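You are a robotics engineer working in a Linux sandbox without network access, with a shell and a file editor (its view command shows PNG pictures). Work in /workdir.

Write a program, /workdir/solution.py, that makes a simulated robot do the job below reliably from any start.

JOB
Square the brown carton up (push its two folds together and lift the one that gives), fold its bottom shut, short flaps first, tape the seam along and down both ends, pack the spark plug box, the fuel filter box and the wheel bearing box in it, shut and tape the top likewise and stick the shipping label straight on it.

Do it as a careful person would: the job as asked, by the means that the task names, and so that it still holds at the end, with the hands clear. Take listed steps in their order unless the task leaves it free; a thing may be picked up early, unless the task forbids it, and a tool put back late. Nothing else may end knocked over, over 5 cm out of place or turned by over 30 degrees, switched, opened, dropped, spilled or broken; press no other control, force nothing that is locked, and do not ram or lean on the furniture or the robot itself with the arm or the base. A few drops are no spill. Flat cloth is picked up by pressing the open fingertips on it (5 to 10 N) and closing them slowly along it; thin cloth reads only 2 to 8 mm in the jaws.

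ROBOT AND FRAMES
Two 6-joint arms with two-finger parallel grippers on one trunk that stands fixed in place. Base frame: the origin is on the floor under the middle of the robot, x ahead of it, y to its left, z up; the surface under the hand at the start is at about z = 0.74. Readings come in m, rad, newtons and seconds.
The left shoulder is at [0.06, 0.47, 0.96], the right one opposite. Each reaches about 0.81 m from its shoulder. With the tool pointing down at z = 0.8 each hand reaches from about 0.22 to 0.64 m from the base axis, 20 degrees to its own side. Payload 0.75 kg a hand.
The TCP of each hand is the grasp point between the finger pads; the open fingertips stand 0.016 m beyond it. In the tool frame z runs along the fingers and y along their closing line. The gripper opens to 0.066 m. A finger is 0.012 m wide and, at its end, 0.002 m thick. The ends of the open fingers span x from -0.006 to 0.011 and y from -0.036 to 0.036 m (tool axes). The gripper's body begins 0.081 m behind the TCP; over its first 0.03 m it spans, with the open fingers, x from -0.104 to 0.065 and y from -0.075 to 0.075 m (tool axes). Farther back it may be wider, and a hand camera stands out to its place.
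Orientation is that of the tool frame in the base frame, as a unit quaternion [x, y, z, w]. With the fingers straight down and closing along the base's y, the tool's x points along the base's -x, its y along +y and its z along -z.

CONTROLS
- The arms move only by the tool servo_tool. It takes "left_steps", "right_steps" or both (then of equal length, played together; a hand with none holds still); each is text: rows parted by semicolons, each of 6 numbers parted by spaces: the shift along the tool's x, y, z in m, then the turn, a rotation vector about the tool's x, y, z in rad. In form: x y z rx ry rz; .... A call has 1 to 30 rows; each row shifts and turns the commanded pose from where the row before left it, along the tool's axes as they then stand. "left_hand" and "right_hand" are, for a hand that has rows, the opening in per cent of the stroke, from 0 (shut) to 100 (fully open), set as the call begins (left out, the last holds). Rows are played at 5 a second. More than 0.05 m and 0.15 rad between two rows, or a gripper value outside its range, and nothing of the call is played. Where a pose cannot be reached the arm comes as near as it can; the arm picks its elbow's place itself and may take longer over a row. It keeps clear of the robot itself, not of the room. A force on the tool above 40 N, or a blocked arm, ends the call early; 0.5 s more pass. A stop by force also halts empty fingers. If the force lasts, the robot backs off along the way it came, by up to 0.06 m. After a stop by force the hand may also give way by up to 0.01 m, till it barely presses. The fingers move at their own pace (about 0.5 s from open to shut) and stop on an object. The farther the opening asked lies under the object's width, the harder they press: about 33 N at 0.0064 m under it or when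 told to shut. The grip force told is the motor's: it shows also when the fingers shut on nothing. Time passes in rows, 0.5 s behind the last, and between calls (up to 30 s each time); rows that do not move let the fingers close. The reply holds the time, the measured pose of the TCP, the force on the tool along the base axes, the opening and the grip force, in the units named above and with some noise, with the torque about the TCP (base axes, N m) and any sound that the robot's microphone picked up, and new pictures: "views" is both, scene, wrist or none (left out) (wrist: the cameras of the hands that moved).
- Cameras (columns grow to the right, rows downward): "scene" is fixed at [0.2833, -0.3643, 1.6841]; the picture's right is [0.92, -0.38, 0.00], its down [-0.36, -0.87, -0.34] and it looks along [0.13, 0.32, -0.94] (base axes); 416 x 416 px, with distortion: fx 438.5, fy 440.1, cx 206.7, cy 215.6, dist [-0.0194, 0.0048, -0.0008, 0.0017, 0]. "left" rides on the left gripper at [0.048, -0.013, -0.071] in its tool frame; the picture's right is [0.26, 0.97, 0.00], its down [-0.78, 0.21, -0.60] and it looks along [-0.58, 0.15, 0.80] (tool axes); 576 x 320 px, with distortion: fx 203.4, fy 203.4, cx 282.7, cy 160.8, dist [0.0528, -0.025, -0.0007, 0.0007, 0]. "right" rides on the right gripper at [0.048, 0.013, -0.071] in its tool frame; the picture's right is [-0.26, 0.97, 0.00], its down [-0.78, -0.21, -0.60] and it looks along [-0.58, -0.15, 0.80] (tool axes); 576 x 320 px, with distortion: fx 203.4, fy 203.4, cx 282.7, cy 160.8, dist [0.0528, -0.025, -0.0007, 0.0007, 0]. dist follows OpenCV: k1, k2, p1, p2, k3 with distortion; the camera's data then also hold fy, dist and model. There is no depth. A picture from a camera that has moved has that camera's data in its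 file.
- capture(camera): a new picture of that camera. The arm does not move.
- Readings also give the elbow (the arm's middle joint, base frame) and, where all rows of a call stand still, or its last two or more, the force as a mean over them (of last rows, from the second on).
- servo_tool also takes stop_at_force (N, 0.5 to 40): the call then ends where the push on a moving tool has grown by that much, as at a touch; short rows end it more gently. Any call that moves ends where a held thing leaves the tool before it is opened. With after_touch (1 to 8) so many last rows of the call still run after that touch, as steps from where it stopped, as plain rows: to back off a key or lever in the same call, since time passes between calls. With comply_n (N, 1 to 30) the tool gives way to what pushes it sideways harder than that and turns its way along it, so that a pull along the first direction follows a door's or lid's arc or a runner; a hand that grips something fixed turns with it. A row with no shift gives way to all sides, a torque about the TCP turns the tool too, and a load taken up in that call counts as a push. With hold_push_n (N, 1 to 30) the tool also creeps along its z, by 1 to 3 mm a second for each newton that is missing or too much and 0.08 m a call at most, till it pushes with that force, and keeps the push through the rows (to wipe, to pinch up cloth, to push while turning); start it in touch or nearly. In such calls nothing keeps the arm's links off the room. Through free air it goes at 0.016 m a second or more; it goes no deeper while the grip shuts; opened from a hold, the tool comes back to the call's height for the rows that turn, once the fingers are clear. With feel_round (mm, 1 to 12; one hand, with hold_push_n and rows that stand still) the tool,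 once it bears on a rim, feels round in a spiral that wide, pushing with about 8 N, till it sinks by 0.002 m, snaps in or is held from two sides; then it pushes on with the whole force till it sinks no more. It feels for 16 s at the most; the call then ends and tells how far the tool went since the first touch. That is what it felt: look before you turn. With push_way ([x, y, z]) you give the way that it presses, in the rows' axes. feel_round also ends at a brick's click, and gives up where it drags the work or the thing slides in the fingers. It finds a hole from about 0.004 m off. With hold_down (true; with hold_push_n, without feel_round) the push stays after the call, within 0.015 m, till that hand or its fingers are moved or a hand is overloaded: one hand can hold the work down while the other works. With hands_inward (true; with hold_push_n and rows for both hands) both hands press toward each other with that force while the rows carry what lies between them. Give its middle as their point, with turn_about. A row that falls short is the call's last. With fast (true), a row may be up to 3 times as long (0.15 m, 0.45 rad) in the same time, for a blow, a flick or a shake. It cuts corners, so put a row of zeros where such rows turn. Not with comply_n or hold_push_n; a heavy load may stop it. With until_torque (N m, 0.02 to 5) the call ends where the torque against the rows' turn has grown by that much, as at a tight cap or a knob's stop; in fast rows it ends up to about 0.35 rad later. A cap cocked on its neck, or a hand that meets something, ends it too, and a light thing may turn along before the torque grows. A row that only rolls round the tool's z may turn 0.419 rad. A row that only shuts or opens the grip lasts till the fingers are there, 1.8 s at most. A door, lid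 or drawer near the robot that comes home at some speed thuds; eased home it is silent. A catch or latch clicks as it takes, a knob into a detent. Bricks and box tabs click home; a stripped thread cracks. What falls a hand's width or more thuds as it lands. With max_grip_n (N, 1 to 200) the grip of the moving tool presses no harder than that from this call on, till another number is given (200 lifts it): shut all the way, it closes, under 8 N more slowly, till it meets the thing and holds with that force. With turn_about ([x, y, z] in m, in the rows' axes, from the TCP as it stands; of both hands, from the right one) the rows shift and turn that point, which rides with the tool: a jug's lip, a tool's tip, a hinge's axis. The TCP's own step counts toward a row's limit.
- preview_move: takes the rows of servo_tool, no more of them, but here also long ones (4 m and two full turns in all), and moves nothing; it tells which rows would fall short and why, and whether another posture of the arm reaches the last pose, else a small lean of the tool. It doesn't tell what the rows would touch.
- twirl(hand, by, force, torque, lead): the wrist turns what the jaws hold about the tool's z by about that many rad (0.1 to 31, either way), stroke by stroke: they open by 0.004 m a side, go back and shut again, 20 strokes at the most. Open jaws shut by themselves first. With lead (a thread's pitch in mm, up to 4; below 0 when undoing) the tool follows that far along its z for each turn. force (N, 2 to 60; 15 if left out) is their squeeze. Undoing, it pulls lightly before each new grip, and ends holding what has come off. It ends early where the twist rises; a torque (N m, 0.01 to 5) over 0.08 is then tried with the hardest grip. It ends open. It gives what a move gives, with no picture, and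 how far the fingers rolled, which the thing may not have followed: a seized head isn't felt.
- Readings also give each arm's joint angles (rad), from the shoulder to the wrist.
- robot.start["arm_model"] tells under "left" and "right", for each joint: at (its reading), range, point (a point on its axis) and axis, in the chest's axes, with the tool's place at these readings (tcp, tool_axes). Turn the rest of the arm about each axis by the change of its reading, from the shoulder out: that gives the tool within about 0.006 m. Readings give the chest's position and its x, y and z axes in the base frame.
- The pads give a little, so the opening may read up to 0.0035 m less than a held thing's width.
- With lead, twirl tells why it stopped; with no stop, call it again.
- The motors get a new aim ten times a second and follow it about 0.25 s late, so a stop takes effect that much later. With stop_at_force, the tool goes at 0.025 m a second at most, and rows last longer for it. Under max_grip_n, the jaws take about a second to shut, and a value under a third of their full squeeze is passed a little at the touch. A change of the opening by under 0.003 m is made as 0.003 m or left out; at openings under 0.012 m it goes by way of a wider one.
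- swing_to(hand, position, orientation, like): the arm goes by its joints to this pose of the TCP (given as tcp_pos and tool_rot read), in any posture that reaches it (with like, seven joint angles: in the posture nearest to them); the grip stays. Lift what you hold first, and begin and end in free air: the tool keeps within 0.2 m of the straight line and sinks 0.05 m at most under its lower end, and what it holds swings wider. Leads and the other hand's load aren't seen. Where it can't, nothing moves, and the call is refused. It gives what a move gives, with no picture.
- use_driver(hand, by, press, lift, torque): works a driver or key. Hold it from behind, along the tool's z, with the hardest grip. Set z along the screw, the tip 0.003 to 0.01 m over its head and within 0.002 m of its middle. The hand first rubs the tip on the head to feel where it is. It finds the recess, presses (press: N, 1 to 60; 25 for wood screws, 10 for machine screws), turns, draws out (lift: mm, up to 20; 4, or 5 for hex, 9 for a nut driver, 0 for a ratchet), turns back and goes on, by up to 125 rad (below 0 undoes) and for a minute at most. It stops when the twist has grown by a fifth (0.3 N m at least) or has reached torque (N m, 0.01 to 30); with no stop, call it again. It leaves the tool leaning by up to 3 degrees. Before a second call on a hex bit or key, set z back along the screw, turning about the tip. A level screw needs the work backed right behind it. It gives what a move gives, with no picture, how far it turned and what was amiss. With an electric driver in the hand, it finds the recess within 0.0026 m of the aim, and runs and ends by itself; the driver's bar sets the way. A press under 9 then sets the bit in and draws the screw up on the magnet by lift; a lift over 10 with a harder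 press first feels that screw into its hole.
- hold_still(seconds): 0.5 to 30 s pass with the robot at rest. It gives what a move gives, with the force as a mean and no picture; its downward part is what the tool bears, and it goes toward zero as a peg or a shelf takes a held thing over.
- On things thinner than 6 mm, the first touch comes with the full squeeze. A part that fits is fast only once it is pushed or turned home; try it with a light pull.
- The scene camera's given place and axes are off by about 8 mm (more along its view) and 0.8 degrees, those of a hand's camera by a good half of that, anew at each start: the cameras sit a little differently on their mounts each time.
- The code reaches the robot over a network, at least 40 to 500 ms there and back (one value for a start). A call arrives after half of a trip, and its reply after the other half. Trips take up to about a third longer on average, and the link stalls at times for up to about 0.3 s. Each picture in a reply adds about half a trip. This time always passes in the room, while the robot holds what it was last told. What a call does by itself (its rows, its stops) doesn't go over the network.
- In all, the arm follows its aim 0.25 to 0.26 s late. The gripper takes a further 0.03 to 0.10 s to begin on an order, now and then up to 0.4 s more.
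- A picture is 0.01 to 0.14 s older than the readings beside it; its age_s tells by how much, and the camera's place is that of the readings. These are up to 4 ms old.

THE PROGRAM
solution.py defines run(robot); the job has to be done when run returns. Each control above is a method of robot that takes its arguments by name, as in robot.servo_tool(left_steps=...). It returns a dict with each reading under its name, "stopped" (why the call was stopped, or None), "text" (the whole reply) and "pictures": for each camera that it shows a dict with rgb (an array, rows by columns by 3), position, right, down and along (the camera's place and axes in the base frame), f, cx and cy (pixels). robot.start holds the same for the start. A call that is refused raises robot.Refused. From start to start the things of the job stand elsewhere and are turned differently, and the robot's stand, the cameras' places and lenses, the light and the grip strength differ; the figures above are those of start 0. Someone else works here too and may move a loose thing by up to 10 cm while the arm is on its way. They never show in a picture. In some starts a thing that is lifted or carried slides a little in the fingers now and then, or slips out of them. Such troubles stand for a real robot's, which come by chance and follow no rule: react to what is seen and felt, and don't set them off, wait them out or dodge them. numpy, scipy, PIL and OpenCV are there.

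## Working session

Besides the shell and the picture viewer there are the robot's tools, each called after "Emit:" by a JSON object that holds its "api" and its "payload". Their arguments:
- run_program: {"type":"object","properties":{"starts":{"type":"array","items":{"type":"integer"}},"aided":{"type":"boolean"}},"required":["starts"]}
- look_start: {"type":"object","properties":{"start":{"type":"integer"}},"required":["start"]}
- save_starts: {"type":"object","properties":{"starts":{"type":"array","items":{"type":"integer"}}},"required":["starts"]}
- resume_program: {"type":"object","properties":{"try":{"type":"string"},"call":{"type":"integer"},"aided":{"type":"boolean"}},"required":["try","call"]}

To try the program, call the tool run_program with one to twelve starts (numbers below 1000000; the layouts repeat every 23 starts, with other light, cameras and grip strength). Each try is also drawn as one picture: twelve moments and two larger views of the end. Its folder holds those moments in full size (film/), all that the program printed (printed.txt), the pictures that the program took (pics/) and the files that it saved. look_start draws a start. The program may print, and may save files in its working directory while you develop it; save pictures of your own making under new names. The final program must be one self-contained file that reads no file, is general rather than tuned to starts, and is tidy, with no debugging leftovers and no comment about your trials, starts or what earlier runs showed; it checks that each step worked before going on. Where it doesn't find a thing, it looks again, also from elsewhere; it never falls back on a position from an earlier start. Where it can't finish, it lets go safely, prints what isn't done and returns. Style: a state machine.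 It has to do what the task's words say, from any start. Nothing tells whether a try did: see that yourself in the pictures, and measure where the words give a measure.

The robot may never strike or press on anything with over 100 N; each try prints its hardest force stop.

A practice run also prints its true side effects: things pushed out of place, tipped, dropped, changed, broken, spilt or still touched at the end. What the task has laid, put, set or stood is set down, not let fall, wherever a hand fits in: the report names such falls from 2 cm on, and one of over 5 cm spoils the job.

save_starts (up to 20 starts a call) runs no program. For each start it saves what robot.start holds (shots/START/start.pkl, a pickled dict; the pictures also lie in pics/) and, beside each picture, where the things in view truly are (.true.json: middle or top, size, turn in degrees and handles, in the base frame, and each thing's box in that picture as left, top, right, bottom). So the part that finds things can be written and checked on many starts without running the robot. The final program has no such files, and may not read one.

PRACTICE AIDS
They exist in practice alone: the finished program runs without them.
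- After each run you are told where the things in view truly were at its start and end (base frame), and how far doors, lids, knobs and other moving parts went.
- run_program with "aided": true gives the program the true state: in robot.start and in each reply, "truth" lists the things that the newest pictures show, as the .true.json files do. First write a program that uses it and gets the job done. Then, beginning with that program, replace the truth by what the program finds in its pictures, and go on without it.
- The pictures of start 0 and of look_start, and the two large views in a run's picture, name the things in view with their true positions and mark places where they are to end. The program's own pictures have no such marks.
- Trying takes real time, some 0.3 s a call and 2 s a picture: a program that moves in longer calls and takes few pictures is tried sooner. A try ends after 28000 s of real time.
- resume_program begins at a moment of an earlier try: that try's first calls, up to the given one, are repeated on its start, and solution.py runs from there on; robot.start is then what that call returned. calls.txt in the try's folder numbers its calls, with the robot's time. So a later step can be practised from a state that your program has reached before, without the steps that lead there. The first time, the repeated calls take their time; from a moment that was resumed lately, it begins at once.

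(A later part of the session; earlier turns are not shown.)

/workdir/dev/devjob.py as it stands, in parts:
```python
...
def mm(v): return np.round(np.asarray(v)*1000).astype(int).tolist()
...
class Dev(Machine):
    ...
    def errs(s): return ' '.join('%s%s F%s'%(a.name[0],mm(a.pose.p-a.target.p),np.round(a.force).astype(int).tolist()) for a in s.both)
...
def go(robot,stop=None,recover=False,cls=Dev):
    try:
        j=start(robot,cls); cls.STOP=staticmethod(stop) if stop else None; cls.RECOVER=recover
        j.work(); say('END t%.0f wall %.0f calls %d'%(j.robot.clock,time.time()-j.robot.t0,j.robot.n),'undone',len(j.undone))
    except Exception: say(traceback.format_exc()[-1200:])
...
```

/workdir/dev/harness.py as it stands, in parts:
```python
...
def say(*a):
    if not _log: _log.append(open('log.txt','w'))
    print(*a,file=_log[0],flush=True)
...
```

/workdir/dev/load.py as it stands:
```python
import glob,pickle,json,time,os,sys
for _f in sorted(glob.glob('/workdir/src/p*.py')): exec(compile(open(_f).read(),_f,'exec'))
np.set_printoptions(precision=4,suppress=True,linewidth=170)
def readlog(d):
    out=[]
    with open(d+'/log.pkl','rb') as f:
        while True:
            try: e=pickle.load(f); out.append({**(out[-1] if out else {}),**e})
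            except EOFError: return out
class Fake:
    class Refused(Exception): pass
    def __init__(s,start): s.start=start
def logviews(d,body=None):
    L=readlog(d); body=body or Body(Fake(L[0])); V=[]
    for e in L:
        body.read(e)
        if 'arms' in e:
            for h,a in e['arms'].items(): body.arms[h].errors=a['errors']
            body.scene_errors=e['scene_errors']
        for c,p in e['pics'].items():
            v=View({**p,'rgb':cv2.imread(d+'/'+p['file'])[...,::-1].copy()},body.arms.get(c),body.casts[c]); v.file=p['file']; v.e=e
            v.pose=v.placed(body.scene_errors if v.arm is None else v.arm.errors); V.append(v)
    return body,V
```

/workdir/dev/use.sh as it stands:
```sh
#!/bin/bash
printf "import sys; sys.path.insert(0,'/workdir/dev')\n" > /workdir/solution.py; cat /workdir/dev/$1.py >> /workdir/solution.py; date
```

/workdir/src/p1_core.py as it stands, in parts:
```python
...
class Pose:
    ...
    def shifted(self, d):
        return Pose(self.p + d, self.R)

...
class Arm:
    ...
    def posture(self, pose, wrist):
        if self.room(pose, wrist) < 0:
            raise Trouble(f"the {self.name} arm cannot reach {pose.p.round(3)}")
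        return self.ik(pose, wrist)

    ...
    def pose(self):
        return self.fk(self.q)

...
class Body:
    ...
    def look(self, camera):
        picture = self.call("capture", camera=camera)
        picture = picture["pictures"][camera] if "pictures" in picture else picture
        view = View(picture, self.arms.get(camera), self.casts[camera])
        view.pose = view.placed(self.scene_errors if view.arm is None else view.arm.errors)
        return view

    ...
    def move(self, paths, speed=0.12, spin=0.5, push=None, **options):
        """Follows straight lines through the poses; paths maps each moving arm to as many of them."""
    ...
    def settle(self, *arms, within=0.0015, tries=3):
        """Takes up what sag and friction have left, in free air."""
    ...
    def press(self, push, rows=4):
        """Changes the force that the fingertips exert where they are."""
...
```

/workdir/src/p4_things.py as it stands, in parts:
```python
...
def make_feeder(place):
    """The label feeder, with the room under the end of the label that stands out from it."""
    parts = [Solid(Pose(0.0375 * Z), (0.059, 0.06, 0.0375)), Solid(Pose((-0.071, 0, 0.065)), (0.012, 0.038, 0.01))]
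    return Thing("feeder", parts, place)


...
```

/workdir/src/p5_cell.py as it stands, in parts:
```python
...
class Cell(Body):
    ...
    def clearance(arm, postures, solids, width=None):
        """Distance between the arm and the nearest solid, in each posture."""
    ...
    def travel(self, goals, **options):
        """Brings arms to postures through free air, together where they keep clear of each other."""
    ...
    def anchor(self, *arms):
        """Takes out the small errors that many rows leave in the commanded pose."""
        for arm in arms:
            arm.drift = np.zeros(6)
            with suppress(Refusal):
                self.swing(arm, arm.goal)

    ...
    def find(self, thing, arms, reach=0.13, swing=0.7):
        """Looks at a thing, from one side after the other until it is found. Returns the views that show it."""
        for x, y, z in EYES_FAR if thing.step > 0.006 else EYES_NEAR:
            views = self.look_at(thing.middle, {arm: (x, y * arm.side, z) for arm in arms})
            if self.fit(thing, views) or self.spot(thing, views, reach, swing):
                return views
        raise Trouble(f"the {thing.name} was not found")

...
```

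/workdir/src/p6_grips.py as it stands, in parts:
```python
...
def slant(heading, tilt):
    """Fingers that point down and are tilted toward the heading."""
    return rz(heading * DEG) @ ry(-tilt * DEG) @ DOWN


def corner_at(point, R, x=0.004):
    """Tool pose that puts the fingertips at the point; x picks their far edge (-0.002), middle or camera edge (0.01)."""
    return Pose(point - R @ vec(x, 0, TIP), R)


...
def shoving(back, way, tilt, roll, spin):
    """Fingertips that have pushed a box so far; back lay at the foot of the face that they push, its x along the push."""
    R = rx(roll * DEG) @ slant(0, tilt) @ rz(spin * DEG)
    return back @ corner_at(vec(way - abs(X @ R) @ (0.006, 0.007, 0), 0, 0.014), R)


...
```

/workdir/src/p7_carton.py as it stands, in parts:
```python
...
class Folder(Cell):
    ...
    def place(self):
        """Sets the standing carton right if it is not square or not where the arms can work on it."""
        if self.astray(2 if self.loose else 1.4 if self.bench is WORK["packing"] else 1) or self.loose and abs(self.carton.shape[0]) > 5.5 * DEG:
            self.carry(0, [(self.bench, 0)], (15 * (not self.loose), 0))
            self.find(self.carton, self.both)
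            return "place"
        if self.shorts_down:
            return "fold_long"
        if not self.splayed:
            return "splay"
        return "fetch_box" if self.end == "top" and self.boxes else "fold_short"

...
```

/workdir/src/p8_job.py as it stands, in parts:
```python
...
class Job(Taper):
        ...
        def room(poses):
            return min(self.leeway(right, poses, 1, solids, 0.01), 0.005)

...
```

```bash
cd /workdir; cat > dev/f15.py <<'E'
from devjob import *
class T(Dev):
    def shove(s,box,way):
        r=s.right; s.find(box,[r],swing=1.5); n=np.linalg.norm(way); half=box.fixed[0].half
        side=round(math.atan2(*(way@box.pose.R)[1::-1])/DEG/90)*90%360
        back=box.pose@Pose(R=rz(side*DEG))@Pose((-half[side//90%2],0,-half[2]))
        P=[shoving(back,x,25,0,0) for x in (-0.012,n,n-0.01)]
        s.travel({r:r.posture(P[0].back(0.07),1)},right_hand=21); s.anchor(r); s.move({r:P[0]},speed=0.05); s.settle(r); s.move({r:P[1:]},speed=0.03); s.move({r:P[2].back(0.07)})
        box.pose=box.pose.shifted(way); say('goal',mm(box.pose.p)); s.find(box,[r],swing=1.5)
    def hook(s,box,tilt,d,F):
        r=s.right; half=box.fixed[0].half; way=s.feeder.pose.R@X
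        side=round(math.atan2(*(way@box.pose.R)[1::-1])/DEG/90)*90%360
        edge=box.pose@Pose(R=rz(side*DEG))@Pose((half[side//90%2],0,half[2]))
        H=lambda x,z: edge@corner_at(vec(x,0,z),slant(0,tilt),0.01)
        dip=-d*math.tan((74-tilt)*DEG); P=[H(-0.05,0.03),H(-0.02,0.005),H(d,0.004),H(d,dip)]
        w=max((1,-1),key=lambda w:min(r.room(p,w) for p in P))
        say('hook',tilt,'wrist',w,[round(r.room(p,w),2) for p in P],{t.name:mm(s.clearance(r,[r.ik(p,w) for p in P],t.solids,0.035).min()) for t in s.things if t.name in('feeder','label','board','tub','carton','table') or t in s.boxes})
        s.travel({r:r.posture(P[0],w)},right_hand=53); s.anchor(r); s.move({r:P[1]},speed=0.05); s.settle(r); s.move({r:P[2:]},speed=0.02); s.press({r:-F*Z}); say('on',s.errs()); s.look('right'); s.look('scene')
        s.move({r:H(d-0.045,dip)},speed=0.02,push={r:-F*(Z+0.5*edge.R@X)}); say('pulled',s.errs()); s.press({r:0*Z}); s.move({r:H(d-0.06,0.03)},speed=0.05)
        box.pose=box.pose.shifted(-0.045*edge.R@X); say('goal',mm(box.pose.p)); s.find(box,[r],swing=1.5)
    def fetch_box(s):
        s.things.remove(s.feeder); s.feeder=make_feeder(s.feeder.pose); s.things.append(s.feeder)
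        green=s.boxes[0]; F=s.feeder.pose; loc=lambda b:F.inv()@b.pose.p
        for g,tilt,d,f in ((0.014,60,0.007,5),(0.028,52,0.008,5),(0.028,60,0.012,4)):
            s.shove(green,F.R@X*(-0.051-0.018-g-loc(green)[0])); s.hook(green,tilt,d,f)
def run(robot): go(robot,lambda s:s.state=='fold_short',recover=0,cls=T)
E
dev/use.sh f15
```

```text
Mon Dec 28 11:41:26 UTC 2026
```

Emit:
{"api": "resume_program", "payload": {"try": "111_start64", "call": 321, "aided": true}}

```text
start 64: the program ran to its end; ended at 591 s after 78 calls; force stops 0; side effects: none; picture: runs/114_start64/film.png
truly, at the start (base frame, m): spark plug box middle [0.295, -0.321, 0.759], turned -88.0 degrees; brown carton inside top [0.361, 0.114, 0.818], turned -102.0 degrees; fuel filter box middle [0.371, -0.343, 0.763], turned -88.0 degrees; wheel bearing box middle [0.371, -0.233, 0.758], turned -88.0 degrees; shipping label middle [0.499, -0.302, 0.821], turned -88.0 degrees; brown carton front bottom flap middle [0.318, 0.123, 0.742], turned to 0.0 degrees (shut 90.0, open 0.0); brown carton left bottom flap middle [0.329, 0.157, 0.748], turned to 0.0 degrees (shut 90.0, open 0.0); brown carton back bottom flap middle [0.286, -0.023, 0.751], turned to 0.0 degrees (shut 90.0, open 0.0); brown carton left wall middle [0.412, 0.139, 0.748], turned to 2.0 degrees (shut 90.0, open 0.0); brown carton back wall middle [0.373, -0.042, 0.751], turned to 178.0 degrees (shut 90.0, open 0.0); brown carton front top flap middle [0.492, 0.085, 0.742], turned to 0.0 degrees (shut 90.0, open 0.0); brown carton left top flap middle [0.495, 0.12, 0.748], turned to 0.0 degrees (shut 90.0, open 0.0); brown carton back top flap middle [0.46, -0.061, 0.751], turned to 0.0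 degrees (shut 90.0, open 0.0); spares board middle [0.418, -0.286, 0.743], turned -88.0 degrees; label feeder middle [0.525, -0.301, 0.783], turned -88.0 degrees; red tape gun middle [0.501, 0.345, 0.775], turned 2.0 degrees
truly, at the end (base frame, m): brown carton middle [0.308, 0.093, 0.792], turned 22.0 degrees; spark plug box middle [0.355, 0.041, 0.759], turned -159.0 degrees; brown carton inside top [0.337, 0.022, 0.748], turned 22.0 degrees; fuel filter box middle [0.39, -0.339, 0.763], turned -85.0 degrees; wheel bearing box middle [0.371, -0.233, 0.758], turned -88.0 degrees; shipping label middle [0.499, -0.302, 0.821], turned -88.0 degrees; spares board middle [0.418, -0.286, 0.743], turned -88.0 degrees; brown carton front top flap middle [0.296, 0.125, 0.86], turned to -64.0 degrees (shut 90.0, open 0.0); label feeder middle [0.525, -0.301, 0.783], turned -88.0 degrees; brown carton right top flap middle [0.443, 0.065, 0.877], turned to 0.3 degrees (shut 90.0, open 0.0); brown carton left top flap middle [0.236, -0.019, 0.877], turned to 0.2 degrees (shut 90.0, open 0.0); brown carton back top flap middle [0.384, -0.079, 0.86], turned to -63.3 degrees (shut 90.0, open 0.0); brown carton front bottom flap middle [0.323, 0.058, 0.742], turned to 90.2 degrees (shut 90.0, open 0.0); brown carton right wall middle [0.444, 0.064, 0.792], turned to 87.5 degrees (shut 90.0, open 0.0); brown carton back wall middle [0.371, -0.047, 0.792], turned to 92.5 degrees (shut 90.0, open 0.0); brown carton left wall middle [0.236, -0.019, 0.792], turned to 87.5 degrees (shut 90.0, open 0.0)
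truly, parts that move: brown carton front bottom flap turns from 90 (shut) to 0 (open) degrees: 0 at the start, 0 to 90.2 on the way, 90.2 at the end; brown carton left bottom flap turns from 90 (shut) to 0 (open) degrees: 0 at the start, 0 to 89.9 on the way, 89.9 at the end; brown carton back bottom flap turns from 90 (shut) to 0 (open) degrees: 0 at the start, 0 to 90.2 on the way, 90.2 at the end; brown carton left wall turns from 90 (shut) to 0 (open) degrees: 2 at the start, 2 to 87.5 on the way, 87.5 at the end; brown carton back wall turns from 90 (shut) to 0 (open) degrees: 178 at the start, 92.5 to 178 on the way, 92.5 at the end; brown carton front top flap turns from 90 (shut) to 0 (open) degrees: 0 at the start, -64 to 0 on the way, -64 at the end; brown carton left top flap turns from 90 (shut) to 0 (open) degrees: 0 at the start, 0 to 0.2 on the way, 0.2 at the end; brown carton back top flap turns from 90 (shut) to 0 (open) degrees: 0 at the start, -63.3 to 0 on the way, -63.3 at the end
Not done: pack the fuel filter box; pack the wheel bearing box; shut and tape its top; stick the label straight on it.
```

```bash
cd /workdir; grep -v "fit carton" runs/114_start64/log.txt | cut -c1-220
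```

```text
RESUMED (np.float64(0.0), '111_start64', 'ck_321_fetch_box.pkl')
== fetch_box top call 321 t486
 324 fit fuel f ok v2 0.85/47 d1,0.1 [370, -341, 763] h-87.4 TRUE [371, -343, 763] y-88
goal [443, -338, 763]
 333 fit fuel f ok v2 0.74/53 d1,1.1 [443, -339, 763] h-86.3 TRUE [442, -340, 763] y-87
hook 60 wrist -1 [np.float64(0.48), np.float64(0.59), np.float64(0.68), np.float64(0.68)] {'table': 32, 'board': 26, 'carton': 100, 'tub': 37, 'label': 1, 'fuel filter box': 1, 'wheel bearing box': 39, 'feeder': -8}
on l[-3, 2, 2] F[1, -1, -1] r[0, -1, -2] F[-2, -2, 6]
pulled l[-3, 2, 3] F[1, -1, -1] r[-1, 0, -1] F[7, 3, -5]
goal [399, -342, 763]
 346 fit fuel f ok v2 0.88/107 d2,0.4 [400, -341, 763] h-85.9 TRUE [400, -342, 763] y-86
 349 fit fuel f ok v2 0.88/103 d0,0.0 [400, -341, 763] h-85.8 TRUE [400, -342, 763] y-86
goal [428, -340, 763]
 360 fit fuel f ok v2 0.72/47 d1,0.4 [427, -339, 763] h-85.5 TRUE [426, -340, 763] y-85
hook 52 wrist -1 [np.float64(0.47), np.float64(0.57), np.float64(0.51), np.float64(0.54)] {'table': 37, 'board': 31, 'carton': 100, 'tub': 41, 'label': 1, 'fuel filter box': 1, 'wheel bearing box': 49, 'feeder': -6}
on l[-3, 2, 3] F[1, -1, 1] r[0, -1, -1] F[1, 0, 4]
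pulled l[-3, 2, 3] F[0, 0, -1] r[-2, 0, 0] F[8, 2, -5]
goal [382, -343, 763]
 373 fit fuel f ok v2 0.92/100 d1,0.5 [383, -342, 763] h-85.0 TRUE [383, -343, 763] y-85
 376 fit fuel f ok v2 0.97/95 d0,0.2 [383, -342, 763] h-84.7 TRUE [383, -343, 763] y-85
goal [428, -340, 763]
 386 fit fuel f ok v2 0.75/59 d4,0.4 [425, -338, 763] h-84.3 TRUE [425, -339, 763] y-84
hook 60 wrist -1 [np.float64(0.42), np.float64(0.53), np.float64(0.63), np.float64(0.64)] {'table': 31, 'board': 25, 'carton': 100, 'tub': 47, 'label': 5, 'fuel filter box': 2, 'wheel bearing box': 38, 'feeder': -4}
on l[-3, 2, 4] F[0, 1, 0] r[0, -2, -2] F[-1, -2, 4]
pulled l[-3, 2, 4] F[0, 0, 0] r[0, 0, 2] F[6, 3, -5]
goal [380, -342, 763]
 399 fit fuel f ok v2 0.83/116 d11,1.8 [390, -338, 763] h-82.5 TRUE [390, -339, 763] y-85
END t591 wall 89 calls 399 undone 4
```

```bash
cd /workdir; wc -l src/*.py; cat dev/f15.py
```

```text
   527 src/p1_core.py
   230 src/p2_survey.py
   196 src/p3_sight.py
    94 src/p4_things.py
   209 src/p5_cell.py
   157 src/p6_grips.py
   317 src/p7_carton.py
   416 src/p8_job.py
    87 src/p9_machine.py
  2233 total
from devjob import *
class T(Dev):
    def shove(s,box,way):
        r=s.right; s.find(box,[r],swing=1.5); n=np.linalg.norm(way); half=box.fixed[0].half
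        side=round(math.atan2(*(way@box.pose.R)[1::-1])/DEG/90)*90%360
        back=box.pose@Pose(R=rz(side*DEG))@Pose((-half[side//90%2],0,-half[2]))
        P=[shoving(back,x,25,0,0) for x in (-0.012,n,n-0.01)]
        s.travel({r:r.posture(P[0].back(0.07),1)},right_hand=21); s.anchor(r); s.move({r:P[0]},speed=0.05); s.settle(r); s.move({r:P[1:]},speed=0.03); s.move({r:P[2].back(0.07)})
        box.pose=box.pose.shifted(way); say('goal',mm(box.pose.p)); s.find(box,[r],swing=1.5)
    def hook(s,box,tilt,d,F):
        r=s.right; half=box.fixed[0].half; way=s.feeder.pose.R@X
        side=round(math.atan2(*(way@box.pose.R)[1::-1])/DEG/90)*90%360
        edge=box.pose@Pose(R=rz(side*DEG))@Pose((half[side//90%2],0,half[2]))
        H=lambda x,z: edge@corner_at(vec(x,0,z),slant(0,tilt),0.01)
        dip=-d*math.tan((74-tilt)*DEG); P=[H(-0.05,0.03),H(-0.02,0.005),H(d,0.004),H(d,dip)]
        w=max((1,-1),key=lambda w:min(r.room(p,w) for p in P))
        say('hook',tilt,'wrist',w,[round(r.room(p,w),2) for p in P],{t.name:mm(s.clearance(r,[r.ik(p,w) for p in P],t.solids,0.035).min()) for t in s.things if t.name in('feeder','label','board','tub','carton','table') or t in s.boxes})
        s.travel({r:r.posture(P[0],w)},right_hand=53); s.anchor(r); s.move({r:P[1]},speed=0.05); s.settle(r); s.move({r:P[2:]},speed=0.02); s.press({r:-F*Z}); say('on',s.errs()); s.look('right'); s.look('scene')
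        s.move({r:H(d-0.045,dip)},speed=0.02,push={r:-F*(Z+0.5*edge.R@X)}); say('pulled',s.errs()); s.press({r:0*Z}); s.move({r:H(d-0.06,0.03)},speed=0.05)
        box.pose=box.pose.shifted(-0.045*edge.R@X); say('goal',mm(box.pose.p)); s.find(box,[r],swing=1.5)
    def fetch_box(s):
        s.things.remove(s.feeder); s.feeder=make_feeder(s.feeder.pose); s.things.append(s.feeder)
        green=s.boxes[0]; F=s.feeder.pose; loc=lambda b:F.inv()@b.pose.p
        for g,tilt,d,f in ((0.014,60,0.007,5),(0.028,52,0.008,5),(0.028,60,0.012,4)):
            s.shove(green,F.R@X*(-0.051-0.018-g-loc(green)[0])); s.hook(green,tilt,d,f)
def run(robot): go(robot,lambda s:s.state=='fold_short',recover=0,cls=T)
```

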